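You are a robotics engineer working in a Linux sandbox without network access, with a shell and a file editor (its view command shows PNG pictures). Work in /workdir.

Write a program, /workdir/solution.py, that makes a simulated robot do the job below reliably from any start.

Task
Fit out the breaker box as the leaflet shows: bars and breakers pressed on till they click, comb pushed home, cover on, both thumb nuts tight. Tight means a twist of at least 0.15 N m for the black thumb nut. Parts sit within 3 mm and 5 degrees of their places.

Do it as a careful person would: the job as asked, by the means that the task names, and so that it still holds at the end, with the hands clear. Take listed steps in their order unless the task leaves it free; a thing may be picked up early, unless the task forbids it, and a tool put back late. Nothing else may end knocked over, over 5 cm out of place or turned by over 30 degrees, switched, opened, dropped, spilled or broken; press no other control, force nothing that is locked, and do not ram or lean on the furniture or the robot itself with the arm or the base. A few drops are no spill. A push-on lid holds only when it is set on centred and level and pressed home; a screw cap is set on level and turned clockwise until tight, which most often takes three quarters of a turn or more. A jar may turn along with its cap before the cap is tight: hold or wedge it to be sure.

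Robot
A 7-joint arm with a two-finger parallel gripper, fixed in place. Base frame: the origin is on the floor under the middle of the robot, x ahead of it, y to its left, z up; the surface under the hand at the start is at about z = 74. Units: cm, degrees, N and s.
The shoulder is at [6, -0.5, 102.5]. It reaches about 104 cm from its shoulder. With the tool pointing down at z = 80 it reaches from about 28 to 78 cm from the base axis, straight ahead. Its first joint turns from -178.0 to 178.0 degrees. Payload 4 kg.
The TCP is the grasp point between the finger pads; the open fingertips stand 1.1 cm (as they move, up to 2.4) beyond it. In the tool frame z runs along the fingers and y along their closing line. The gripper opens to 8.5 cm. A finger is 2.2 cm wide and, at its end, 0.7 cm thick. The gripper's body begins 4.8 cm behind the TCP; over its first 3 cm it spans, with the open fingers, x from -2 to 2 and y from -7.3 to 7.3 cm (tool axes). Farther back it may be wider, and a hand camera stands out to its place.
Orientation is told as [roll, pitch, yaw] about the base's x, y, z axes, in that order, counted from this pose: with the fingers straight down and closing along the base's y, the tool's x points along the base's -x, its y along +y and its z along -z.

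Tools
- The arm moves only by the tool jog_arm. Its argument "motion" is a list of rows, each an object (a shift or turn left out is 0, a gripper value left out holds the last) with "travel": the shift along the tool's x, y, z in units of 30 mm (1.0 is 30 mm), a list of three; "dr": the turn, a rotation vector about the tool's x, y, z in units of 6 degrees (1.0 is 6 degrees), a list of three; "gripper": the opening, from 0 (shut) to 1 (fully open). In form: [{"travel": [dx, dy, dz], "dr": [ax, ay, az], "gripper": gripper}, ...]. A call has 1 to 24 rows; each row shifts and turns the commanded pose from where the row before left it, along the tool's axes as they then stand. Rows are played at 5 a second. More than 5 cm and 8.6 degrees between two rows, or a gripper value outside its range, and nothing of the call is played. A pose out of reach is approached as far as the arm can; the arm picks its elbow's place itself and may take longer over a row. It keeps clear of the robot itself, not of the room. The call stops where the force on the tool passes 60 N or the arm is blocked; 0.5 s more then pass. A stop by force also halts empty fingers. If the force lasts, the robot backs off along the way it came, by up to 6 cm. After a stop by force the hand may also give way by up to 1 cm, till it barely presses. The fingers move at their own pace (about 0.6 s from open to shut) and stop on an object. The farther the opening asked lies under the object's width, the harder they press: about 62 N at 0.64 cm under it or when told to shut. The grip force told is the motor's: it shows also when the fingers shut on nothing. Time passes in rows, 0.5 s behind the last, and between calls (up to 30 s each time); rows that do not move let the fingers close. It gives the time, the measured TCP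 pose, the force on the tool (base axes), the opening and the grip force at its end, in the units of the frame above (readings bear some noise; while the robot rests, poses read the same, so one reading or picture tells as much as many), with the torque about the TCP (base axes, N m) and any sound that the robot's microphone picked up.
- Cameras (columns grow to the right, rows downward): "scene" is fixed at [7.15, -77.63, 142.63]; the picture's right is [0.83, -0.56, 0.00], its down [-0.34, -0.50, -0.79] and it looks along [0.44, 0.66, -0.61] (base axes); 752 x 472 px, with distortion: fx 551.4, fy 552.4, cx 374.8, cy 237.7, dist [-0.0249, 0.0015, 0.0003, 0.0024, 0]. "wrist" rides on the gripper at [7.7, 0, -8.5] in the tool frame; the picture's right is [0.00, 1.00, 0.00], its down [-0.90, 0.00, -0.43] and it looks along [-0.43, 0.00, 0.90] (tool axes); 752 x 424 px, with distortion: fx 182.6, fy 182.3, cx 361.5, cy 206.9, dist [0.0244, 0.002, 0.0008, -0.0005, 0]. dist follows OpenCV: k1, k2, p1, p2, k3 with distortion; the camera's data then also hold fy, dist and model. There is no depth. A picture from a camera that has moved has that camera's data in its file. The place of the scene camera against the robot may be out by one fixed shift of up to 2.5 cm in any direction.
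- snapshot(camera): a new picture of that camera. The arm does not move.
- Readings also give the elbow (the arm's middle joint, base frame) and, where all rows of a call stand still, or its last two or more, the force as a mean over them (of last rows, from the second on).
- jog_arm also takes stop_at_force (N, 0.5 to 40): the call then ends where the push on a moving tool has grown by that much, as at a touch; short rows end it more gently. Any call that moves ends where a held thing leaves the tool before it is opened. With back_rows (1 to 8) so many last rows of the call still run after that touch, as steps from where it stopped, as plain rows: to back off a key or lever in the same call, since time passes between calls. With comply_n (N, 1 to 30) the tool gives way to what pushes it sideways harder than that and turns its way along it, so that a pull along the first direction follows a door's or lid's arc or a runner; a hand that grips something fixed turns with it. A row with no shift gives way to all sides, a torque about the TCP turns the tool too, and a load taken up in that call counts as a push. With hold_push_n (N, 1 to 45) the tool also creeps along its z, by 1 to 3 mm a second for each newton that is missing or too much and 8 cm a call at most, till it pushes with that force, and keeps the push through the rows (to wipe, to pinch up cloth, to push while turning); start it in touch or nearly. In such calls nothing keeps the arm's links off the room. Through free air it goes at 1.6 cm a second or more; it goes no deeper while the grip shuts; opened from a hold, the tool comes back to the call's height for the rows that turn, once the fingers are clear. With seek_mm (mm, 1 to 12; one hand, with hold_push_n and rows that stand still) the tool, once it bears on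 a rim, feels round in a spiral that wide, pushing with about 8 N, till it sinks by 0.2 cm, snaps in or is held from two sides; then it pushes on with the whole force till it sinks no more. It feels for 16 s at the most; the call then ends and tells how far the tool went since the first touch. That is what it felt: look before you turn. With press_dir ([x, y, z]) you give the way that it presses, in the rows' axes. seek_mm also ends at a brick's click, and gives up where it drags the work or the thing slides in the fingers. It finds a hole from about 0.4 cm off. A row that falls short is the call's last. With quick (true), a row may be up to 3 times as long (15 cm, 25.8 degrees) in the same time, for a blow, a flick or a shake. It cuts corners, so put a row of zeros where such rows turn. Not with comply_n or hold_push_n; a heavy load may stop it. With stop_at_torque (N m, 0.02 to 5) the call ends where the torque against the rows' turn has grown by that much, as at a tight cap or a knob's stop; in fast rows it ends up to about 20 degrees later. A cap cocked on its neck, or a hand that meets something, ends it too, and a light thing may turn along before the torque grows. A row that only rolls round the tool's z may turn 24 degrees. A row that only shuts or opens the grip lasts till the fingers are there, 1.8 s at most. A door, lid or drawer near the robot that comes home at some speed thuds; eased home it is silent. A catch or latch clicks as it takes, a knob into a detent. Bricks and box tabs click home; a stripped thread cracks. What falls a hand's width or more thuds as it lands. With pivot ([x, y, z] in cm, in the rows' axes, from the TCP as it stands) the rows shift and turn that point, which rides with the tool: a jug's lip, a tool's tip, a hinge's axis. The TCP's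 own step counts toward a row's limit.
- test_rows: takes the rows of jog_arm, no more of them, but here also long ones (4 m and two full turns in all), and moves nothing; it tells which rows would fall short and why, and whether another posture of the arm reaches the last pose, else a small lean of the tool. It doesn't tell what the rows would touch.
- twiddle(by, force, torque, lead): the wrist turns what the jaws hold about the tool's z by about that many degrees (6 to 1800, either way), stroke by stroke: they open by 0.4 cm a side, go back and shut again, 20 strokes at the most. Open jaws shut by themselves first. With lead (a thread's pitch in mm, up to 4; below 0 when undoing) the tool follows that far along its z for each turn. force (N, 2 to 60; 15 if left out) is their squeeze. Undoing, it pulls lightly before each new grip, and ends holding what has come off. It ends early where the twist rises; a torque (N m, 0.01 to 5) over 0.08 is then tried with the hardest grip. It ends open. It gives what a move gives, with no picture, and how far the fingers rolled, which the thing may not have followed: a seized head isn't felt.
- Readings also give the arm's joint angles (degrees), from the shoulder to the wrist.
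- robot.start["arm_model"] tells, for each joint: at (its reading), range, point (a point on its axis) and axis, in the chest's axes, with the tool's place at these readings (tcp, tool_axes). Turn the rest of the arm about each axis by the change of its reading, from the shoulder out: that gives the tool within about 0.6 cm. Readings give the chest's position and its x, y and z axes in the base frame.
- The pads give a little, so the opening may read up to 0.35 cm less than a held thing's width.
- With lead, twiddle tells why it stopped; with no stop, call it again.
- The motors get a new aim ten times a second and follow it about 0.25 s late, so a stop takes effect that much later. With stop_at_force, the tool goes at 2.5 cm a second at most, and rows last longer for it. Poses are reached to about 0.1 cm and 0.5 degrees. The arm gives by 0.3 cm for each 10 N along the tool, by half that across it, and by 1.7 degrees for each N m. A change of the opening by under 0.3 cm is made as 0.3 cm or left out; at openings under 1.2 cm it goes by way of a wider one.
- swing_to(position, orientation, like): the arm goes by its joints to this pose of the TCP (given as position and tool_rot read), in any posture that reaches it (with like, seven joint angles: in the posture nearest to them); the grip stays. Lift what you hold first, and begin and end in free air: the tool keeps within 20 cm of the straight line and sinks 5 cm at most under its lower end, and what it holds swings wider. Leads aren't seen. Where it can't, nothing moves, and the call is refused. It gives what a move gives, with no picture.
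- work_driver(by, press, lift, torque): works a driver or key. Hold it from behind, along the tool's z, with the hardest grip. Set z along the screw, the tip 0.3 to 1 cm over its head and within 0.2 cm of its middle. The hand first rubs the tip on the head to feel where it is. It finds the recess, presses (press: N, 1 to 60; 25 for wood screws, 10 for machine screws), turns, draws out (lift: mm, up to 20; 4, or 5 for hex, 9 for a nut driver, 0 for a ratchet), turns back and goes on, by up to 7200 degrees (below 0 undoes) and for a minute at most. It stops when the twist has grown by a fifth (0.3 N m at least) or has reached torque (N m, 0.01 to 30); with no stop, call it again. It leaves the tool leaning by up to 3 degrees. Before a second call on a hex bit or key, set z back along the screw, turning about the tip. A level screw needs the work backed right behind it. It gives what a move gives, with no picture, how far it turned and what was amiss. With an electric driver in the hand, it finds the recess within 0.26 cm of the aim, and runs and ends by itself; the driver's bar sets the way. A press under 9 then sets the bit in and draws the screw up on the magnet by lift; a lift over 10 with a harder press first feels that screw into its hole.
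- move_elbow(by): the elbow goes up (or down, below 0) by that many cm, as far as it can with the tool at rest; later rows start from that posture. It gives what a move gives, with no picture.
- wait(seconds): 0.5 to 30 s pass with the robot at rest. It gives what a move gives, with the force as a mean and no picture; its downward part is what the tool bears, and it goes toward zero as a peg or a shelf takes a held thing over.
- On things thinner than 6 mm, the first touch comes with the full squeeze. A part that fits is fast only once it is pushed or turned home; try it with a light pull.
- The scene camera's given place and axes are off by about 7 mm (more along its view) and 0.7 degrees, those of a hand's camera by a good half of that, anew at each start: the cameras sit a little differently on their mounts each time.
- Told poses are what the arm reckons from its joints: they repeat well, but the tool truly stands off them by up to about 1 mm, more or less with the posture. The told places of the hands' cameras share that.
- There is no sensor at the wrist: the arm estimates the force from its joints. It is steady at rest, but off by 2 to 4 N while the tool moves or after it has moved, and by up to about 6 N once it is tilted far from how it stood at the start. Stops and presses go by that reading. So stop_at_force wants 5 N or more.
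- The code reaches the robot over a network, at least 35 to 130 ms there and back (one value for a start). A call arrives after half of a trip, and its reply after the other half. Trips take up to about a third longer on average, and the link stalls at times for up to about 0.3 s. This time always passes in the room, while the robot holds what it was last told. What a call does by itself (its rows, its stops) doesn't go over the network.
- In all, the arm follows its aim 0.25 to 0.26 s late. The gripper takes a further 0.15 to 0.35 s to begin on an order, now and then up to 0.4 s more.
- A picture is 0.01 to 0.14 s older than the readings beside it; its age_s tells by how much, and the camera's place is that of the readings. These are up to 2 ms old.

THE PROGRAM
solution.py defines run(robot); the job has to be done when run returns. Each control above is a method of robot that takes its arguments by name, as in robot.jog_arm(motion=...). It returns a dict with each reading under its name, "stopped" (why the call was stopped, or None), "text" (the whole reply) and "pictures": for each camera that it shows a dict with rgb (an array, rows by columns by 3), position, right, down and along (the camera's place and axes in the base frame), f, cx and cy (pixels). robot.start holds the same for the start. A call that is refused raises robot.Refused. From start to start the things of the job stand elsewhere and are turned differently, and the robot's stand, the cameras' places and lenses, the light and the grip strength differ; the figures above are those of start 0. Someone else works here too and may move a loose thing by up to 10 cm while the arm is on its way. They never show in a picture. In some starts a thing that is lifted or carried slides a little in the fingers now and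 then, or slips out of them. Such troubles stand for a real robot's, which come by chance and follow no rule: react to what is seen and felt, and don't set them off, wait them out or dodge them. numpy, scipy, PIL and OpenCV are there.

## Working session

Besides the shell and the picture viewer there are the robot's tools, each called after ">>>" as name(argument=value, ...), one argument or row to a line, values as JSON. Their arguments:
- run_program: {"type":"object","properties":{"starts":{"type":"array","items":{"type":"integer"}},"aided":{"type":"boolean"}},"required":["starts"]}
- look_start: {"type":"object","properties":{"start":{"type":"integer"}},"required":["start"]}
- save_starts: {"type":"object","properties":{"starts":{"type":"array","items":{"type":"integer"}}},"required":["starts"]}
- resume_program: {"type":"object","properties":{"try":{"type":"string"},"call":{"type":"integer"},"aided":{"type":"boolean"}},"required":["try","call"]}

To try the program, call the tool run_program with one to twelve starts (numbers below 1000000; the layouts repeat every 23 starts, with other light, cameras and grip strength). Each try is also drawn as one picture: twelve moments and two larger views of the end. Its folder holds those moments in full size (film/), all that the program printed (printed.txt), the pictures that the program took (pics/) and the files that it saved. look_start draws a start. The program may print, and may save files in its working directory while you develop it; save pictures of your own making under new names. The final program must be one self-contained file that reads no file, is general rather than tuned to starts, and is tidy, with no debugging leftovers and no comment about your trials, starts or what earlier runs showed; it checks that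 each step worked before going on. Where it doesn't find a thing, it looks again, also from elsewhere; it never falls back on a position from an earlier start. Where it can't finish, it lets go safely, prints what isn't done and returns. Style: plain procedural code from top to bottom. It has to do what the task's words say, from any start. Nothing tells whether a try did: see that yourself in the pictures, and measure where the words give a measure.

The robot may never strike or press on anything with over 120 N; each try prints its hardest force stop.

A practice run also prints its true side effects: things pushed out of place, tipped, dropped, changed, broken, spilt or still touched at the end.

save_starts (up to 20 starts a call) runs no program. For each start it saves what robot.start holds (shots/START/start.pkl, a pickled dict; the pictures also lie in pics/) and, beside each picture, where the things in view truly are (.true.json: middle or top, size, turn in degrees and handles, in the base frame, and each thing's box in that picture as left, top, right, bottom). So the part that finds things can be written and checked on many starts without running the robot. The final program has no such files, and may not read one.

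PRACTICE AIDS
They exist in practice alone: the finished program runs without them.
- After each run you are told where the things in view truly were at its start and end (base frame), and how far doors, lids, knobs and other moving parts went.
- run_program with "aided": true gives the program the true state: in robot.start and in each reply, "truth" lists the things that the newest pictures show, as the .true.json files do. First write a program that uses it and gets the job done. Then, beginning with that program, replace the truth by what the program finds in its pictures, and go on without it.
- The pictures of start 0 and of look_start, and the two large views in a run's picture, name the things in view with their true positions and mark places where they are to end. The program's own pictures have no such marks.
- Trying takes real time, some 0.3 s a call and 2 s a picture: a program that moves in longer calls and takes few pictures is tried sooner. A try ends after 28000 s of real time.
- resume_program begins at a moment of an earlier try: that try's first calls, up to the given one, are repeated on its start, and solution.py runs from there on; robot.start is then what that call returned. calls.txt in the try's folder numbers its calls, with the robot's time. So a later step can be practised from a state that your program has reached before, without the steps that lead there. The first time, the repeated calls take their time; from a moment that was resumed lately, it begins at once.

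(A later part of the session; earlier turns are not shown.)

>>> run_program(
  starts=[133,134,135,136,137,138,140,141,142,143,144,145],
)

```text
start 133: the program ran to its end; ended at 1179 s after 492 calls; force stops 0; side effects: none; picture: runs/042_start133/film.png
truly, at the start (base frame, cm): breaker box base middle [58.5, 1.0, 77.8], turned -90.0 degrees; orange comb busbar middle [64.0, 42.3, 74.8], turned -82.0 degrees; breaker box cover middle [56.0, -37.9, 76.7], turned -90.0 degrees; red main switch middle [62.2, 16.7, 77.5], turned -84.0 degrees; earth leakage unit middle [62.3, 23.0, 77.5], turned -99.0 degrees; white breaker middle [55.5, 28.7, 77.5], turned -95.0 degrees; grey breaker middle [50.9, 15.9, 77.5], turned -76.0 degrees; grey breaker middle [53.1, 33.4, 77.5], turned -91.0 degrees; black breaker middle [51.1, 23.9, 77.5], turned -96.0 degrees; blue neutral bar middle [53.2, 53.5, 74.7], turned 82.0 degrees; green earth bar middle [55.0, 38.5, 74.7], turned 145.0 degrees; black thumb nut middle [51.9, -18.7, 74.7], turned -32.0 degrees; black thumb nut middle [46.8, 6.8, 74.7], turned 130.0 degrees; leaflet middle [77.4, 1.0, 87.3], turned -90.0 degrees; leaflet middle [77.6, -44.0, 87.3], turned 90.0 degrees
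truly, at the end (base frame, cm): breaker box base middle [58.5, 1.0, 77.8], turned -90.0 degrees; breaker box cover middle [58.5, 1.1, 78.5], turned -90.0 degrees; red main switch middle [58.5, 6.6, 78.3], turned -90.0 degrees; earth leakage unit middle [58.5, 2.9, 78.3], turned -90.0 degrees; white breaker middle [58.5, 0.1, 78.3], turned -90.0 degrees; grey breaker middle [58.5, -1.8, 78.3], turned -90.0 degrees; grey breaker middle [58.5, -3.6, 78.3], turned -90.0 degrees; black breaker middle [58.5, -5.5, 78.3], turned -90.0 degrees; black thumb nut middle [52.1, 10.7, 80.5], turned 76.0 degrees; black thumb nut middle [64.9, -8.7, 80.5], turned 10.0 degrees; leaflet middle [77.4, 1.0, 87.3], turned -90.0 degrees

start 134: the program ran to its end; ended at 1132 s after 445 calls; force stops 0; side effects: none; picture: runs/042_start134/film.png
truly, at the start (base frame, cm): breaker box base middle [54.4, -9.5, 77.8], turned 95.0 degrees; orange comb busbar middle [64.1, 28.3, 74.8], turned -86.0 degrees; breaker box cover middle [55.4, -42.7, 76.7], turned -82.0 degrees; red main switch middle [62.5, 7.2, 77.5], turned -77.0 degrees; earth leakage unit middle [62.0, 13.8, 77.5], turned -86.0 degrees; white breaker middle [52.1, 17.6, 77.5], turned -90.0 degrees; grey breaker middle [49.5, 8.8, 77.5], turned -87.0 degrees; grey breaker middle [55.9, 23.3, 77.5], turned -90.0 degrees; black breaker middle [51.9, 13.8, 77.5], turned -88.0 degrees; blue neutral bar middle [48.1, 25.6, 74.7], turned -88.0 degrees; green earth bar middle [58.7, 36.4, 74.7], turned -103.0 degrees; black thumb nut middle [50.4, -27.7, 74.7], turned -81.0 degrees; black thumb nut middle [63.5, -24.6, 74.7], turned -145.0 degrees; leaflet middle [77.6, 36.0, 87.3], turned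 90.0 degrees
truly, at the end (base frame, cm): breaker box base middle [54.4, -9.5, 77.8], turned 95.0 degrees; breaker box cover middle [54.5, -9.6, 78.5], turned 95.0 degrees; red main switch middle [54.8, -15.0, 78.3], turned 94.0 degrees; earth leakage unit middle [54.5, -11.4, 78.3], turned 95.0 degrees; white breaker middle [54.3, -8.6, 78.3], turned 94.0 degrees; grey breaker middle [54.2, -6.7, 78.3], turned 95.0 degrees; grey breaker middle [54.0, -4.9, 78.3], turned 95.0 degrees; black breaker middle [53.9, -3.1, 78.3], turned 95.0 degrees; black thumb nut middle [47.2, -0.4, 80.5], turned -162.0 degrees; black thumb nut middle [61.5, -18.7, 80.5], turned -64.0 degrees; leaflet middle [78.6, -8.1, 87.3], turned -89.0 degrees; leaflet middle [77.6, -54.0, 87.3], turned 90.0 degrees

start 135: the program ran to its end; ended at 1597 s after 697 calls; force stops 0; side effects: none; picture: runs/042_start135/film.png
truly, at the start (base frame, cm): breaker box base middle [73.5, -14.0, 77.8], turned -90.0 degrees; orange comb busbar middle [65.5, 25.0, 74.8], turned 7.0 degrees; breaker box cover middle [70.8, -47.4, 76.7], turned 95.0 degrees; red main switch middle [77.0, 2.4, 77.5], turned -93.0 degrees; earth leakage unit middle [77.0, 11.2, 77.5], turned -116.0 degrees; white breaker middle [66.0, 12.9, 77.5], turned -101.0 degrees; grey breaker middle [66.8, 2.0, 77.5], turned -95.0 degrees; grey breaker middle [64.9, 18.1, 77.5], turned -75.0 degrees; black breaker middle [65.1, 6.2, 77.5], turned -95.0 degrees; blue neutral bar middle [66.6, 32.7, 74.7], turned 100.0 degrees; green earth bar middle [74.2, 21.7, 74.7], turned 95.0 degrees; black thumb nut middle [69.6, -29.6, 74.7], turned 101.0 degrees; black thumb nut middle [62.1, -27.9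, 74.7], turned 97.0 degrees
truly, at the end (base frame, cm): breaker box base middle [65.9, -13.8, 77.8], turned -90.0 degrees; breaker box cover middle [65.9, -13.9, 78.5], turned -90.0 degrees; red main switch middle [65.9, -8.3, 78.3], turned -90.0 degrees; earth leakage unit middle [65.9, -12.0, 78.3], turned -90.0 degrees; white breaker middle [65.9, -14.7, 78.3], turned -89.0 degrees; grey breaker middle [66.0, -18.4, 78.3], turned -90.0 degrees; grey breaker middle [65.9, -16.6, 78.3], turned -90.0 degrees; black breaker middle [66.0, -20.3, 78.3], turned -90.0 degrees; black thumb nut middle [72.4, -23.5, 80.5], turned -166.0 degrees; black thumb nut middle [59.5, -4.2, 80.5], turned 179.0 degrees; leaflet middle [92.4, -14.0, 87.3], turned -90.0 degrees
Trying again: it slipped out of the fingers
Trying again: the fingers missed the blue bar
Trying again: it slipped out of the fingers
Trying again: it slipped out of the fingers
Trying again: it slipped out of the fingers
Trying again: the fingers missed the black breaker
Trying again: it slipped out of the fingers

start 136: the program ran to its end; ended at 1198 s after 510 calls; force stops 0; side effects: none; picture: runs/042_start136/film.png
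truly, at the start (base frame, cm): breaker box base middle [68.5, 6.0, 77.8], turned -90.0 degrees; orange comb busbar middle [73.5, 43.9, 74.8], turned -89.0 degrees; breaker box cover middle [65.9, -25.8, 76.7], turned -91.0 degrees; red main switch middle [71.9, 24.3, 77.5], turned -87.0 degrees; earth leakage unit middle [71.9, 29.8, 77.5], turned -93.0 degrees; white breaker middle [61.9, 33.1, 77.5], turned -81.0 degrees; grey breaker middle [60.9, 22.8, 77.5], turned -85.0 degrees; grey breaker middle [64.8, 40.4, 77.5], turned -69.0 degrees; black breaker middle [61.5, 27.7, 77.5], turned -98.0 degrees; blue neutral bar middle [57.0, 49.0, 74.7], turned -108.0 degrees; green earth bar middle [73.1, 55.8, 74.7], turned 1.0 degrees; black thumb nut middle [57.0, -11.1, 74.7], turned 159.0 degrees; black thumb nut middle [56.5, 9.5, 74.7], turned -142.0 degrees
truly, at the end (base frame, cm): breaker box base middle [68.5, 6.0, 77.8], turned -90.0 degrees; breaker box cover middle [68.4, 6.1, 78.5], turned -90.0 degrees; red main switch middle [68.5, 11.5, 78.3], turned -90.0 degrees; earth leakage unit middle [68.5, 7.8, 78.3], turned -90.0 degrees; white breaker middle [68.5, 5.1, 78.3], turned -90.0 degrees; grey breaker middle [68.5, 1.4, 78.3], turned -90.0 degrees; grey breaker middle [68.5, 3.2, 78.3], turned -90.0 degrees; black breaker middle [68.5, -0.5, 78.3], turned -90.0 degrees; black thumb nut middle [62.1, 15.7, 80.5], turned -103.0 degrees; black thumb nut middle [74.9, -3.7, 80.5], turned 82.0 degrees; leaflet middle [87.4, 6.0, 87.3], turned -90.0 degrees
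Trying again: the fingers missed the comb

start 137: the program ran to its end; ended at 1190 s after 491 calls; force stops 0; side effects: none; picture: runs/042_start137/film.png
truly, at the start (base frame, cm): breaker box base middle [58.5, -9.0, 77.8], turned -90.0 degrees; orange comb busbar middle [53.2, 44.2, 74.8], turned -43.0 degrees; breaker box cover middle [58.5, -40.0, 76.7], turned -90.0 degrees; red main switch middle [62.0, 8.7, 77.5], turned -79.0 degrees; earth leakage unit middle [61.2, 22.3, 75.8], turned 126.0 degrees; white breaker middle [51.1, 19.9, 77.5], turned -85.0 degrees; grey breaker middle [51.3, 8.1, 77.5], turned -97.0 degrees; grey breaker middle [49.6, 24.1, 77.5], turned -95.0 degrees; black breaker middle [51.6, 13.2, 77.5], turned -89.0 degrees; blue neutral bar middle [48.9, 30.2, 74.7], turned 160.0 degrees; green earth bar middle [63.6, 33.2, 74.7], turned 95.0 degrees; black thumb nut middle [44.3, -8.7, 74.7], turned 60.0 degrees; black thumb nut middle [54.9, -25.8, 74.7], turned -25.0 degrees; leaflet middle [77.4, -9.0, 87.3], turned -90.0 degrees
truly, at the end (base frame, cm): breaker box base middle [58.5, -9.0, 77.8], turned -90.0 degrees; breaker box cover middle [58.5, -9.0, 78.5], turned -90.0 degrees; red main switch middle [58.5, -3.5, 78.3], turned -90.0 degrees; earth leakage unit middle [58.5, -7.2, 78.3], turned -90.0 degrees; white breaker middle [58.5, -9.9, 78.3], turned -90.0 degrees; grey breaker middle [58.5, -11.8, 78.3], turned -90.0 degrees; grey breaker middle [58.5, -13.6, 78.3], turned -90.0 degrees; black breaker middle [58.5, -15.5, 78.3], turned -90.0 degrees; black thumb nut middle [64.9, -18.7, 80.5], turned 142.0 degrees; black thumb nut middle [52.1, 0.7, 80.5], turned 72.0 degrees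; leaflet middle [77.4, -9.0, 87.3], turned -90.0 degrees

start 138: the program ran to its end; ended at 1488 s after 647 calls; force stops 0; side effects: none; picture: runs/042_start138/film.png
truly, at the start (base frame, cm): breaker box base middle [57.6, -17.8, 77.8], turned -94.0 degrees; orange comb busbar middle [49.7, 29.7, 74.8], turned -12.0 degrees; breaker box cover middle [58.5, -45.0, 76.7], turned -90.0 degrees; red main switch middle [62.0, 2.4, 77.5], turned -86.0 degrees; earth leakage unit middle [61.7, 9.8, 77.5], turned -82.0 degrees; white breaker middle [49.8, 12.1, 77.5], turned -96.0 degrees; grey breaker middle [54.5, -3.2, 77.5], turned -84.0 degrees; grey breaker middle [51.7, 22.1, 77.5], turned -92.0 degrees; black breaker middle [50.9, 5.8, 77.5], turned -90.0 degrees; blue neutral bar middle [62.5, 33.3, 74.7], turned 179.0 degrees; green earth bar middle [60.8, 22.9, 74.7], turned -112.0 degrees; black thumb nut middle [45.4, -26.1, 74.7], turned 73.0 degrees; black thumb nut middle [47.2, -33.2, 74.7], turned 113.0 degrees
truly, at the end (base frame, cm): breaker box base middle [57.6, -17.8, 77.8], turned -94.0 degrees; breaker box cover middle [57.6, -17.8, 78.5], turned -94.0 degrees; red main switch middle [58.0, -12.2, 78.3], turned -94.0 degrees; earth leakage unit middle [57.8, -15.9, 78.3], turned -94.0 degrees; white breaker middle [57.6, -18.7, 78.3], turned -94.0 degrees; grey breaker middle [57.3, -22.4, 78.3], turned -94.0 degrees; grey breaker middle [57.5, -20.5, 78.3], turned -94.0 degrees; black breaker middle [57.2, -24.2, 78.3], turned -94.0 degrees; black thumb nut middle [63.4, -27.9, 80.5], turned -56.0 degrees; black thumb nut middle [51.9, -7.7, 80.5], turned -152.0 degrees; leaflet middle [77.4, -14.0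, 87.3], turned -90.0 degrees
Trying again: it slipped out of the fingers
Trying again: it slipped out of the fingers
Trying again: it slipped out of the fingers

start 140: the program ran to its end; ended at 1148 s after 451 calls; force stops 0; side effects: none; picture: runs/042_start140/film.png
truly, at the start (base frame, cm): breaker box base middle [53.5, 1.0, 77.8], turned -90.0 degrees; orange comb busbar middle [58.2, 36.5, 74.8], turned -86.0 degrees; breaker box cover middle [51.4, -38.7, 76.7], turned -86.0 degrees; red main switch middle [57.1, 17.2, 77.5], turned -88.0 degrees; earth leakage unit middle [57.1, 24.6, 77.5], turned -85.0 degrees; white breaker middle [44.8, 29.5, 77.5], turned -91.0 degrees; grey breaker middle [45.9, 16.9, 77.5], turned -93.0 degrees; grey breaker middle [47.1, 34.3, 77.5], turned -72.0 degrees; black breaker middle [45.7, 22.7, 77.5], turned -89.0 degrees; blue neutral bar middle [46.0, 44.1, 74.7], turned -108.0 degrees; green earth bar middle [54.8, 48.7, 74.7], turned 16.0 degrees; black thumb nut middle [44.3, -16.4, 74.7], turned 40.0 degrees; black thumb nut middle [39.0, -0.1, 74.7], turned 177.0 degrees; leaflet middle [72.4, 1.0, 87.3], turned -90.0 degrees; leaflet middle [72.6, -44.0, 87.3], turned 90.0 degrees
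truly, at the end (base frame, cm): breaker box base middle [53.5, 1.0, 77.8], turned -90.0 degrees; breaker box cover middle [53.4, 1.0, 78.5], turned -90.0 degrees; red main switch middle [53.5, 6.5, 78.3], turned -90.0 degrees; earth leakage unit middle [53.5, 2.8, 78.3], turned -90.0 degrees; white breaker middle [53.5, 0.1, 78.3], turned -90.0 degrees; grey breaker middle [53.4, -3.6, 78.3], turned -90.0 degrees; grey breaker middle [53.5, -1.8, 78.3], turned -90.0 degrees; black breaker middle [53.4, -5.5, 78.3], turned -90.0 degrees; black thumb nut middle [47.1, 10.7, 80.5], turned 147.0 degrees; black thumb nut middle [59.8, -8.8, 80.5], turned -80.0 degrees; leaflet middle [72.4, 1.0, 87.3], turned -90.0 degrees

start 141: the program ran to its end; ended at 1359 s after 583 calls; force stops 0; side effects: none; picture: runs/042_start141/film.png
truly, at the start (base frame, cm): breaker box base middle [62.6, -10.0, 77.8], turned -91.0 degrees; orange comb busbar middle [67.4, 39.4, 74.8], turned -106.0 degrees; breaker box cover middle [62.1, -42.1, 76.7], turned -92.0 degrees; red main switch middle [67.5, 9.4, 77.5], turned -76.0 degrees; earth leakage unit middle [67.7, 22.9, 75.8], turned -117.0 degrees; white breaker middle [55.8, 19.9, 77.5], turned -90.0 degrees; grey breaker middle [56.9, 6.2, 77.5], turned -77.0 degrees; grey breaker middle [54.1, 27.7, 77.5], turned -88.0 degrees; black breaker middle [55.5, 11.9, 77.5], turned -100.0 degrees; blue neutral bar middle [60.1, 35.3, 74.7], turned 81.0 degrees; green earth bar middle [57.2, 43.9, 74.7], turned 98.0 degrees; black thumb nut middle [50.6, -5.3, 74.7], turned 37.0 degrees; black thumb nut middle [67.9, -27.8, 74.7], turned -87.0 degrees
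truly, at the end (base frame, cm): breaker box base middle [62.6, -10.0, 77.8], turned -91.0 degrees; breaker box cover middle [62.5, -10.0, 78.5], turned -91.0 degrees; red main switch middle [62.6, -4.5, 78.3], turned -91.0 degrees; earth leakage unit middle [62.6, -8.2, 78.3], turned -91.0 degrees; white breaker middle [62.6, -11.0, 78.3], turned -91.0 degrees; grey breaker middle [62.5, -14.7, 78.3], turned -91.0 degrees; grey breaker middle [62.5, -12.8, 78.3], turned -91.0 degrees; black breaker middle [62.5, -16.5, 78.3], turned -91.0 degrees; black thumb nut middle [56.3, -0.3, 80.5], turned -77.0 degrees; black thumb nut middle [68.8, -19.8, 80.5], turned 10.0 degrees; leaflet middle [82.4, -9.0, 87.3], turned -90.0 degrees
Trying again: it slipped out of the fingers
Trying again: it slipped out of the fingers

start 142: the program ran to its end; ended at 1072 s after 451 calls; force stops 0; side effects: none; picture: runs/042_start142/film.png
truly, at the start (base frame, cm): breaker box base middle [67.2, -8.4, 77.8], turned -89.0 degrees; orange comb busbar middle [72.1, 30.3, 74.8], turned 90.0 degrees; breaker box cover middle [65.8, -45.7, 76.7], turned 81.0 degrees; red main switch middle [72.1, 8.7, 77.5], turned -98.0 degrees; earth leakage unit middle [72.3, 14.7, 77.5], turned -86.0 degrees; white breaker middle [59.6, 18.2, 77.5], turned -78.0 degrees; grey breaker middle [60.2, 7.1, 77.5], turned -84.0 degrees; grey breaker middle [60.6, 23.8, 77.5], turned -83.0 degrees; black breaker middle [61.6, 11.8, 77.5], turned -95.0 degrees; blue neutral bar middle [58.0, 37.5, 74.7], turned -161.0 degrees; green earth bar middle [63.8, 34.3, 75.1], turned -100.0 degrees; black thumb nut middle [64.2, -28.5, 74.7], turned -118.0 degrees; black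 thumb nut middle [69.7, -27.0, 74.7], turned -118.0 degrees
truly, at the end (base frame, cm): breaker box base middle [67.2, -8.4, 77.8], turned -89.0 degrees; breaker box cover middle [67.1, -8.4, 78.5], turned -89.0 degrees; red main switch middle [67.1, -2.9, 78.3], turned -89.0 degrees; earth leakage unit middle [67.2, -6.6, 78.3], turned -89.0 degrees; white breaker middle [67.2, -9.3, 78.3], turned -89.0 degrees; grey breaker middle [67.3, -11.2, 78.3], turned -89.0 degrees; grey breaker middle [67.3, -13.0, 78.3], turned -89.0 degrees; black breaker middle [67.3, -14.9, 78.3], turned -89.0 degrees; black thumb nut middle [73.8, -18.0, 80.5], turned -23.0 degrees; black thumb nut middle [60.7, 1.2, 80.5], turned -37.0 degrees; leaflet middle [87.7, -10.0, 87.3], turned -90.0 degrees

start 143: the program ran to its end; ended at 1445 s after 608 calls; force stops 0; side effects: none; picture: runs/042_start143/film.png
truly, at the start (base frame, cm): breaker box base middle [63.5, 6.0, 77.8], turned -90.0 degrees; orange comb busbar middle [67.4, 50.5, 74.8], turned -93.0 degrees; breaker box cover middle [59.4, -19.4, 76.7], turned -90.0 degrees; red main switch middle [65.0, 24.0, 75.8], turned 165.0 degrees; earth leakage unit middle [67.1, 32.4, 75.8], turned 60.0 degrees; white breaker middle [56.7, 33.7, 77.5], turned -73.0 degrees; grey breaker middle [56.7, 20.6, 77.5], turned -102.0 degrees; grey breaker middle [64.6, 40.6, 77.5], turned -67.0 degrees; black breaker middle [56.8, 26.3, 77.5], turned -83.0 degrees; blue neutral bar middle [55.2, 41.8, 74.7], turned 60.0 degrees; green earth bar middle [59.5, 52.6, 74.7], turned -60.0 degrees; black thumb nut middle [52.1, 4.7, 74.7], turned 166.0 degrees; black thumb nut middle [51.8, 14.1, 74.7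], turned 3.0 degrees; leaflet middle [83.7, 4.9, 87.3], turned -91.0 degrees
truly, at the end (base frame, cm): breaker box base middle [63.5, 6.0, 77.8], turned -90.0 degrees; breaker box cover middle [63.5, 6.0, 78.5], turned -90.0 degrees; red main switch middle [63.5, 11.5, 78.3], turned -90.0 degrees; earth leakage unit middle [63.5, 7.8, 78.3], turned -90.0 degrees; white breaker middle [63.5, 5.1, 78.3], turned -90.0 degrees; grey breaker middle [63.5, 3.2, 78.3], turned -90.0 degrees; grey breaker middle [63.5, 1.4, 78.3], turned -90.0 degrees; black breaker middle [63.5, -0.5, 78.3], turned -90.0 degrees; black thumb nut middle [57.1, 15.7, 80.5], turned 72.0 degrees; black thumb nut middle [69.9, -3.7, 80.5], turned 3.0 degrees; leaflet middle [84.0, 4.8, 87.3], turned -91.0 degrees
Trying again: it slipped out of the fingers

start 144: the program ran to its end; ended at 1140 s after 474 calls; force stops 0; side effects: none; picture: runs/042_start144/film.png
truly, at the start (base frame, cm): breaker box base middle [56.8, 0.0, 77.8], turned -87.0 degrees; orange comb busbar middle [62.7, 33.4, 74.8], turned -85.0 degrees; breaker box cover middle [58.5, -30.0, 76.7], turned -90.0 degrees; red main switch middle [62.9, 17.9, 77.5], turned -100.0 degrees; earth leakage unit middle [62.5, 23.9, 77.5], turned -89.0 degrees; white breaker middle [49.2, 29.7, 77.5], turned -87.0 degrees; grey breaker middle [51.1, 18.4, 77.5], turned -80.0 degrees; grey breaker middle [53.6, 36.3, 77.5], turned -102.0 degrees; black breaker middle [52.0, 22.5, 77.5], turned -90.0 degrees; blue neutral bar middle [45.9, 24.4, 74.7], turned -91.0 degrees; green earth bar middle [49.5, 43.2, 74.7], turned 30.0 degrees; black thumb nut middle [44.9, -7.2, 74.7], turned -18.0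 degrees; black thumb nut middle [47.0, -20.7, 74.7], turned 28.0 degrees; leaflet middle [78.1, 0.4, 87.3], turned -89.0 degrees
truly, at the end (base frame, cm): breaker box base middle [56.8, 0.0, 77.8], turned -87.0 degrees; breaker box cover middle [56.7, 0.0, 78.5], turned -87.0 degrees; red main switch middle [56.5, 5.5, 78.3], turned -87.0 degrees; earth leakage unit middle [56.7, 1.8, 78.3], turned -87.0 degrees; white breaker middle [56.8, -1.0, 78.3], turned -87.0 degrees; grey breaker middle [57.0, -4.7, 78.3], turned -87.0 degrees; grey breaker middle [56.9, -2.8, 78.3], turned -87.0 degrees; black breaker middle [57.1, -6.5, 78.3], turned -87.0 degrees; black thumb nut middle [63.7, -9.4, 80.5], turned -116.0 degrees; black thumb nut middle [49.9, 9.3, 80.5], turned 117.0 degrees; leaflet middle [78.1, 0.4, 87.3], turned -89.0 degrees

start 145: the program ran to its end; ended at 1222 s after 486 calls; force stops 0; side effects: none; picture: runs/042_start145/film.png
truly, at the start (base frame, cm): breaker box base middle [60.5, 0.9, 77.8], turned 81.0 degrees; orange comb busbar middle [67.7, 34.4, 74.8], turned -97.0 degrees; breaker box cover middle [63.5, -30.0, 76.7], turned -90.0 degrees; red main switch middle [68.4, 18.1, 77.5], turned -87.0 degrees; earth leakage unit middle [68.5, 25.0, 77.5], turned -90.0 degrees; white breaker middle [55.0, 28.3, 77.5], turned -83.0 degrees; grey breaker middle [57.1, 18.1, 77.5], turned -75.0 degrees; grey breaker middle [59.3, 33.9, 77.5], turned -71.0 degrees; black breaker middle [55.8, 23.7, 77.5], turned -81.0 degrees; blue neutral bar middle [62.0, 50.6, 74.7], turned 114.0 degrees; green earth bar middle [61.0, 41.3, 74.7], turned 167.0 degrees; black thumb nut middle [51.2, -14.8, 74.7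], turned -114.0 degrees; black thumb nut middle [68.2, -15.6, 74.7], turned -85.0 degrees
truly, at the end (base frame, cm): breaker box base middle [60.5, 0.9, 77.8], turned 81.0 degrees; breaker box cover middle [60.6, 0.7, 78.5], turned 81.0 degrees; red main switch middle [59.7, -4.6, 78.3], turned 81.0 degrees; earth leakage unit middle [60.2, -0.9, 78.3], turned 81.0 degrees; white breaker middle [60.7, 1.8, 78.3], turned 81.0 degrees; grey breaker middle [61.2, 5.5, 78.3], turned 81.0 degrees; grey breaker middle [60.9, 3.6, 78.3], turned 81.0 degrees; black breaker middle [61.5, 7.3, 78.3], turned 81.0 degrees; black thumb nut middle [65.3, -9.7, 80.5], turned 157.0 degrees; black thumb nut middle [55.7, 11.5, 80.5], turned 172.0 degrees; leaflet middle [82.4, 1.0, 87.3], turned -90.0 degrees; leaflet middle [82.6, -44.0, 87.3], turned 90.0 degrees
```

```bash
cd /workdir; export OMP_NUM_THREADS=1 OPENBLAS_NUM_THREADS=1; python hid.py 042; cat hid.py | head -40; for d in runs/042_*; do echo $d $(grep -c twiddle $d/calls.txt); done; ls runs/042_start136 runs/042_start136/pics | head -20
```

```text
"""last picture of each try in which the comb shows (orange), and the last picture"""
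import cv2,glob,sys,numpy as np
T=[]
for run in sorted(glob.glob(f'runs/{sys.argv[1]}_*')):
    fs=sorted(glob.glob(run+'/pics/*_wrist.png')); best=None
    for f in fs[::-1]:
        im=cv2.imread(f); h=cv2.cvtColor(im[:300],cv2.COLOR_BGR2HSV)
        m=((h[...,0]>8)&(h[...,0]<20)&(h[...,1]>200)&(h[...,2]>150)).astype(np.uint8); m=cv2.morphologyEx(m,cv2.MORPH_OPEN,np.ones((5,5)))
        n,lab,st,c=cv2.connectedComponentsWithStats(m)
        if n>1 and st[1:,4].max()>500:
            x,y=c[1+st[1:,4].argmax()].astype(int); im=cv2.copyMakeBorder(im,200,200,200,200,0); t=cv2.resize(im[y+200-110:y+200+110,x+200-130:x+200+130],None,fx=1.7,fy=1.7,interpolation=cv2.INTER_CUBIC)
            cv2.putText(t,run[14:]+' '+f[-13:-10],(4,20),0,.7,(0,255,255),2); T.append(t); break
T+=[T[0]*0]*(-len(T)%4); cv2.imwrite('v/hid.png',np.vstack([np.hstack(T[i:i+4]) for i in range(0,len(T),4)]))
runs/042_start133 9
runs/042_start134 9
runs/042_start135 9
runs/042_start136 9
runs/042_start137 9
runs/042_start138 9
runs/042_start140 9
runs/042_start141 9
runs/042_start142 9
runs/042_start143 9
runs/042_start144 9
runs/042_start145 9
runs/042_start136:
calls.txt
film
film.png
pics
printed.txt
solution.py

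runs/042_start136/pics:
000_scene.json
000_scene.png
000_wrist.json
000_wrist.png
006_wrist.json
006_wrist.png
010_wrist.json
010_wrist.png
013_wrist.json
013_wrist.png
017_wrist.json
```

View /workdir/v/hid.png

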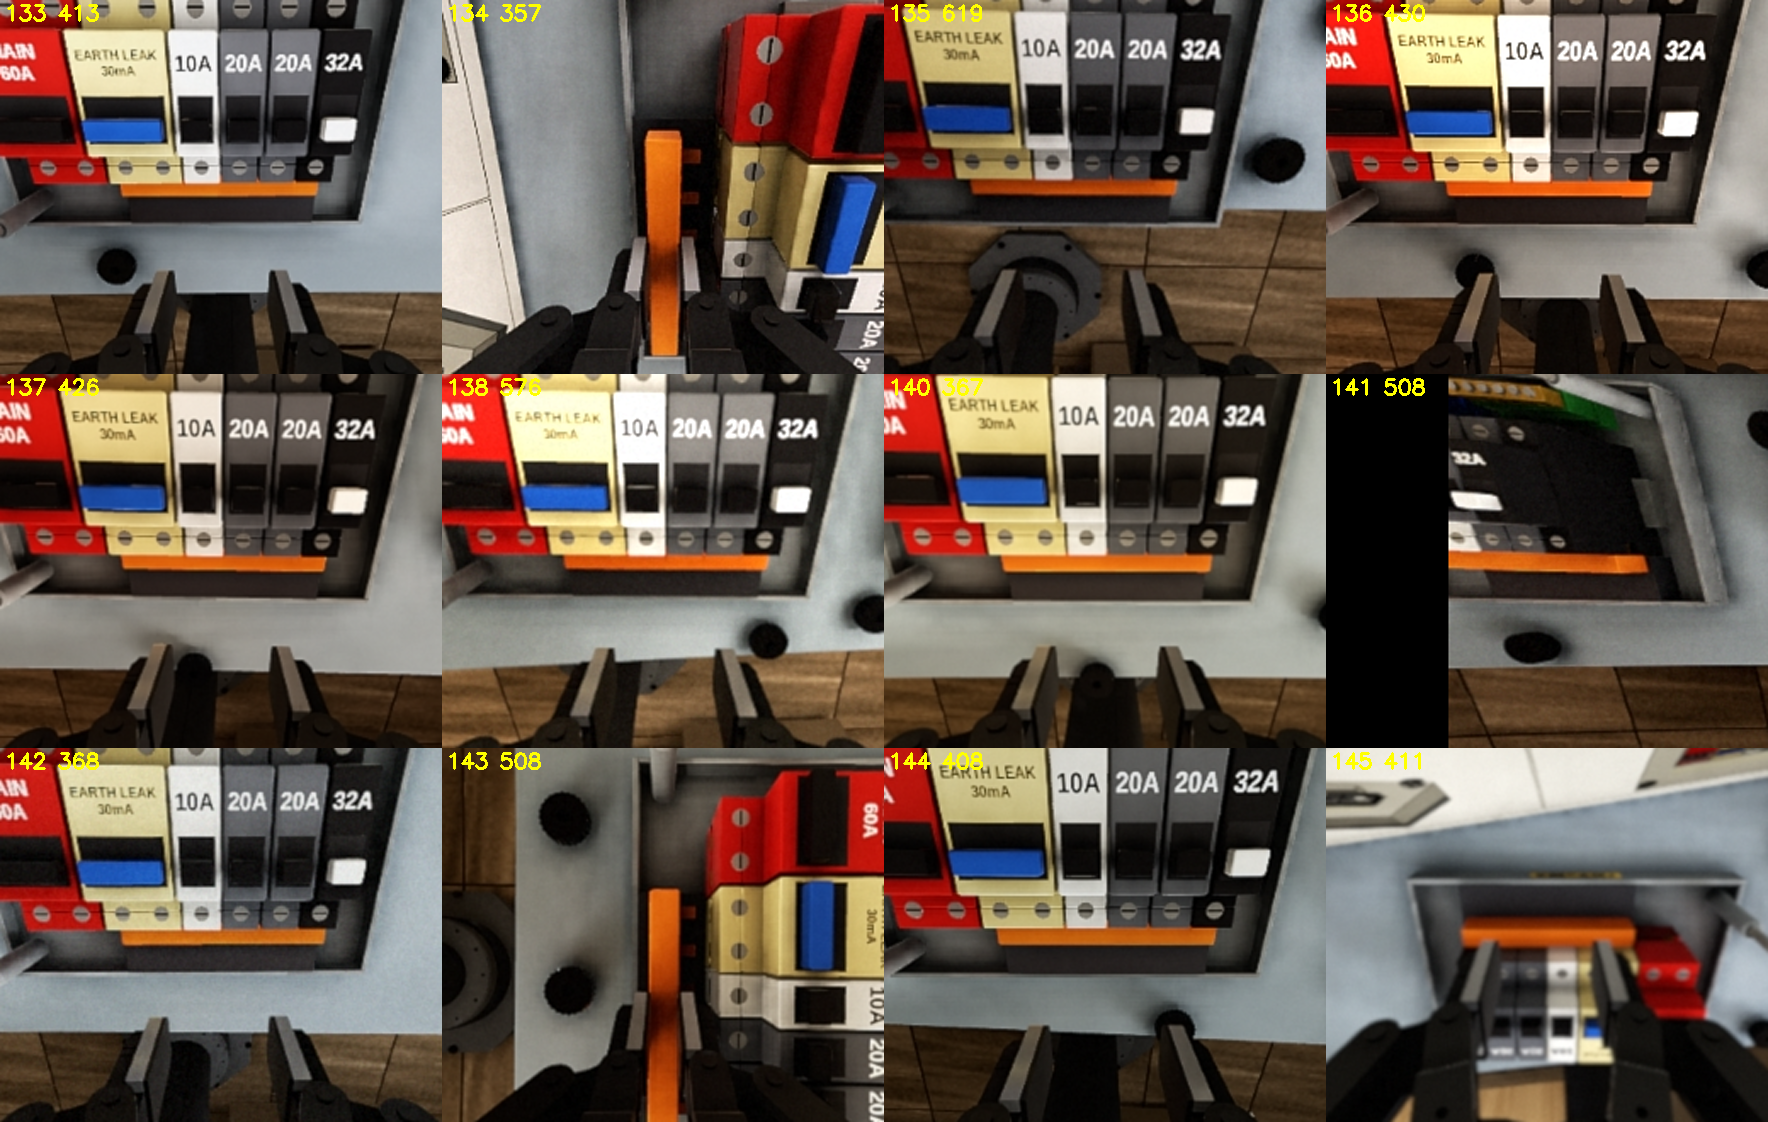

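```bash
cd /workdir; ls runs/042_start134/pics/*wrist.png | tail -14 | tr '\n' ' '; echo; ls runs/042_start143/pics/*wrist.png | tail -18 | tr '\n' ' '; python - <<'E'
import cv2,glob,numpy as np
T=[]
for run,after in (('134',357),('143',508)):
    fs=[f for f in sorted(glob.glob(f'runs/042_start{run}/pics/*_wrist.png')) if int(f[-13:-10])>after][:3]
    row=[]
    for f in fs:
        im=cv2.imread(f); cv2.putText(im,run+' '+f[-13:-10],(4,20),0,.7,(0,255,255),2); row.append(im[:, 76:676])
    T.append(np.hstack(row))
cv2.imwrite('v/a.png',np.vstack(T))
E
```

```text
runs/042_start134/pics/346_wrist.png runs/042_start134/pics/353_wrist.png runs/042_start134/pics/357_wrist.png runs/042_start134/pics/370_wrist.png runs/042_start134/pics/376_wrist.png runs/042_start134/pics/384_wrist.png runs/042_start134/pics/388_wrist.png runs/042_start134/pics/416_wrist.png runs/042_start134/pics/423_wrist.png runs/042_start134/pics/427_wrist.png runs/042_start134/pics/453_wrist.png runs/042_start134/pics/460_wrist.png runs/042_start134/pics/464_wrist.png runs/042_start134/pics/489_wrist.png 
runs/042_start143/pics/497_wrist.png runs/042_start143/pics/504_wrist.png runs/042_start143/pics/508_wrist.png runs/042_start143/pics/521_wrist.png runs/042_start143/pics/527_wrist.png runs/042_start143/pics/534_wrist.png runs/042_start143/pics/538_wrist.png runs/042_start143/pics/572_wrist.png runs/042_start143/pics/575_wrist.png runs/042_start143/pics/578_wrist.png runs/042_start143/pics/581_wrist.png runs/042_start143/pics/587_wrist.png runs/042_start143/pics/594_wrist.png runs/042_start143/pics/599_wrist.png runs/042_start143/pics/625_wrist.png runs/042_start143/pics/632_wrist.png runs/042_start143/pics/636_wrist.png runs/042_start143/pics/659_wrist.png 
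```

View /workdir/v/a.png

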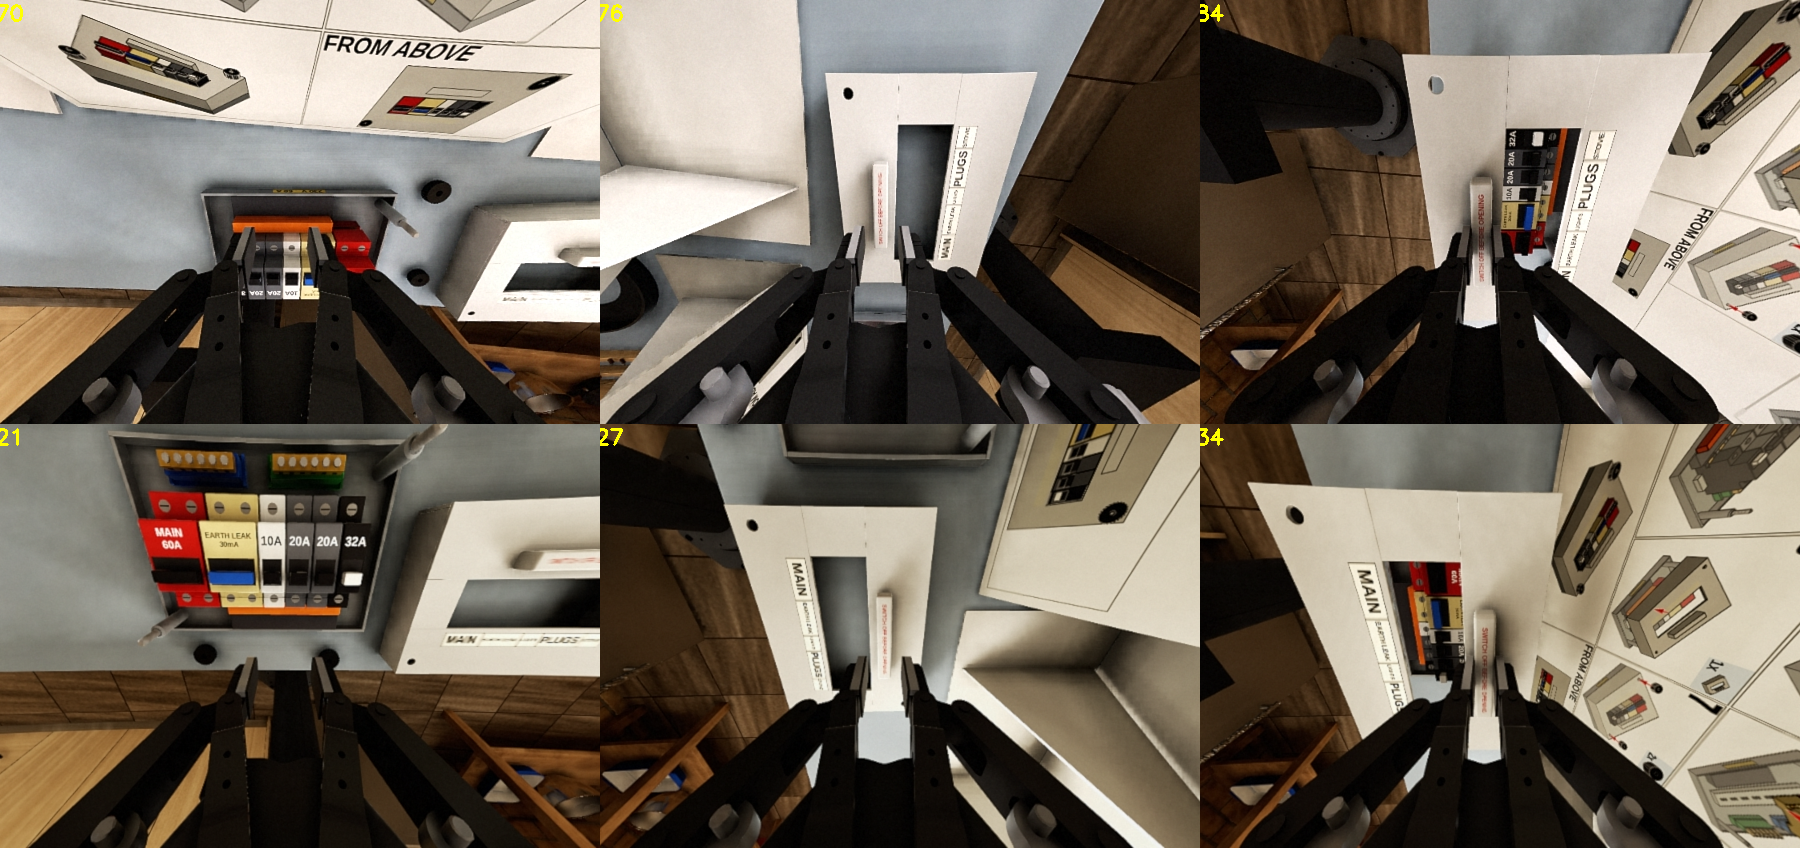

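```bash
cd /workdir; ls runs/042_start136/pics/*wrist.png | sed 's/.*\///;s/_wrist.png//' | tr '\n' ' '; echo; python - <<'E'
import cv2,glob,numpy as np
fs=[f for f in sorted(glob.glob(f'runs/042_start136/pics/*_wrist.png')) if 350<int(f[-13:-10])<432]
T=[]
for f in fs[:12]:
    im=cv2.imread(f)[:330,136:586].copy(); cv2.putText(im,f[-13:-10],(4,20),0,.7,(0,255,255),2); T.append(im)
T+=[T[0]*0]*(-len(T)%4)
cv2.imwrite('v/a.png',np.vstack([np.hstack(T[i:i+4]) for i in range(0,len(T),4)]))
E
```

```text
000 006 010 013 017 020 025 029 033 036 040 043 047 050 054 061 072 084 094 099 117 127 137 147 158 166 170 188 195 200 219 227 237 244 249 267 274 279 297 304 309 326 333 338 355 362 366 385 394 397 400 406 414 418 430 437 444 448 483 491 496 522 529 533 557 
```

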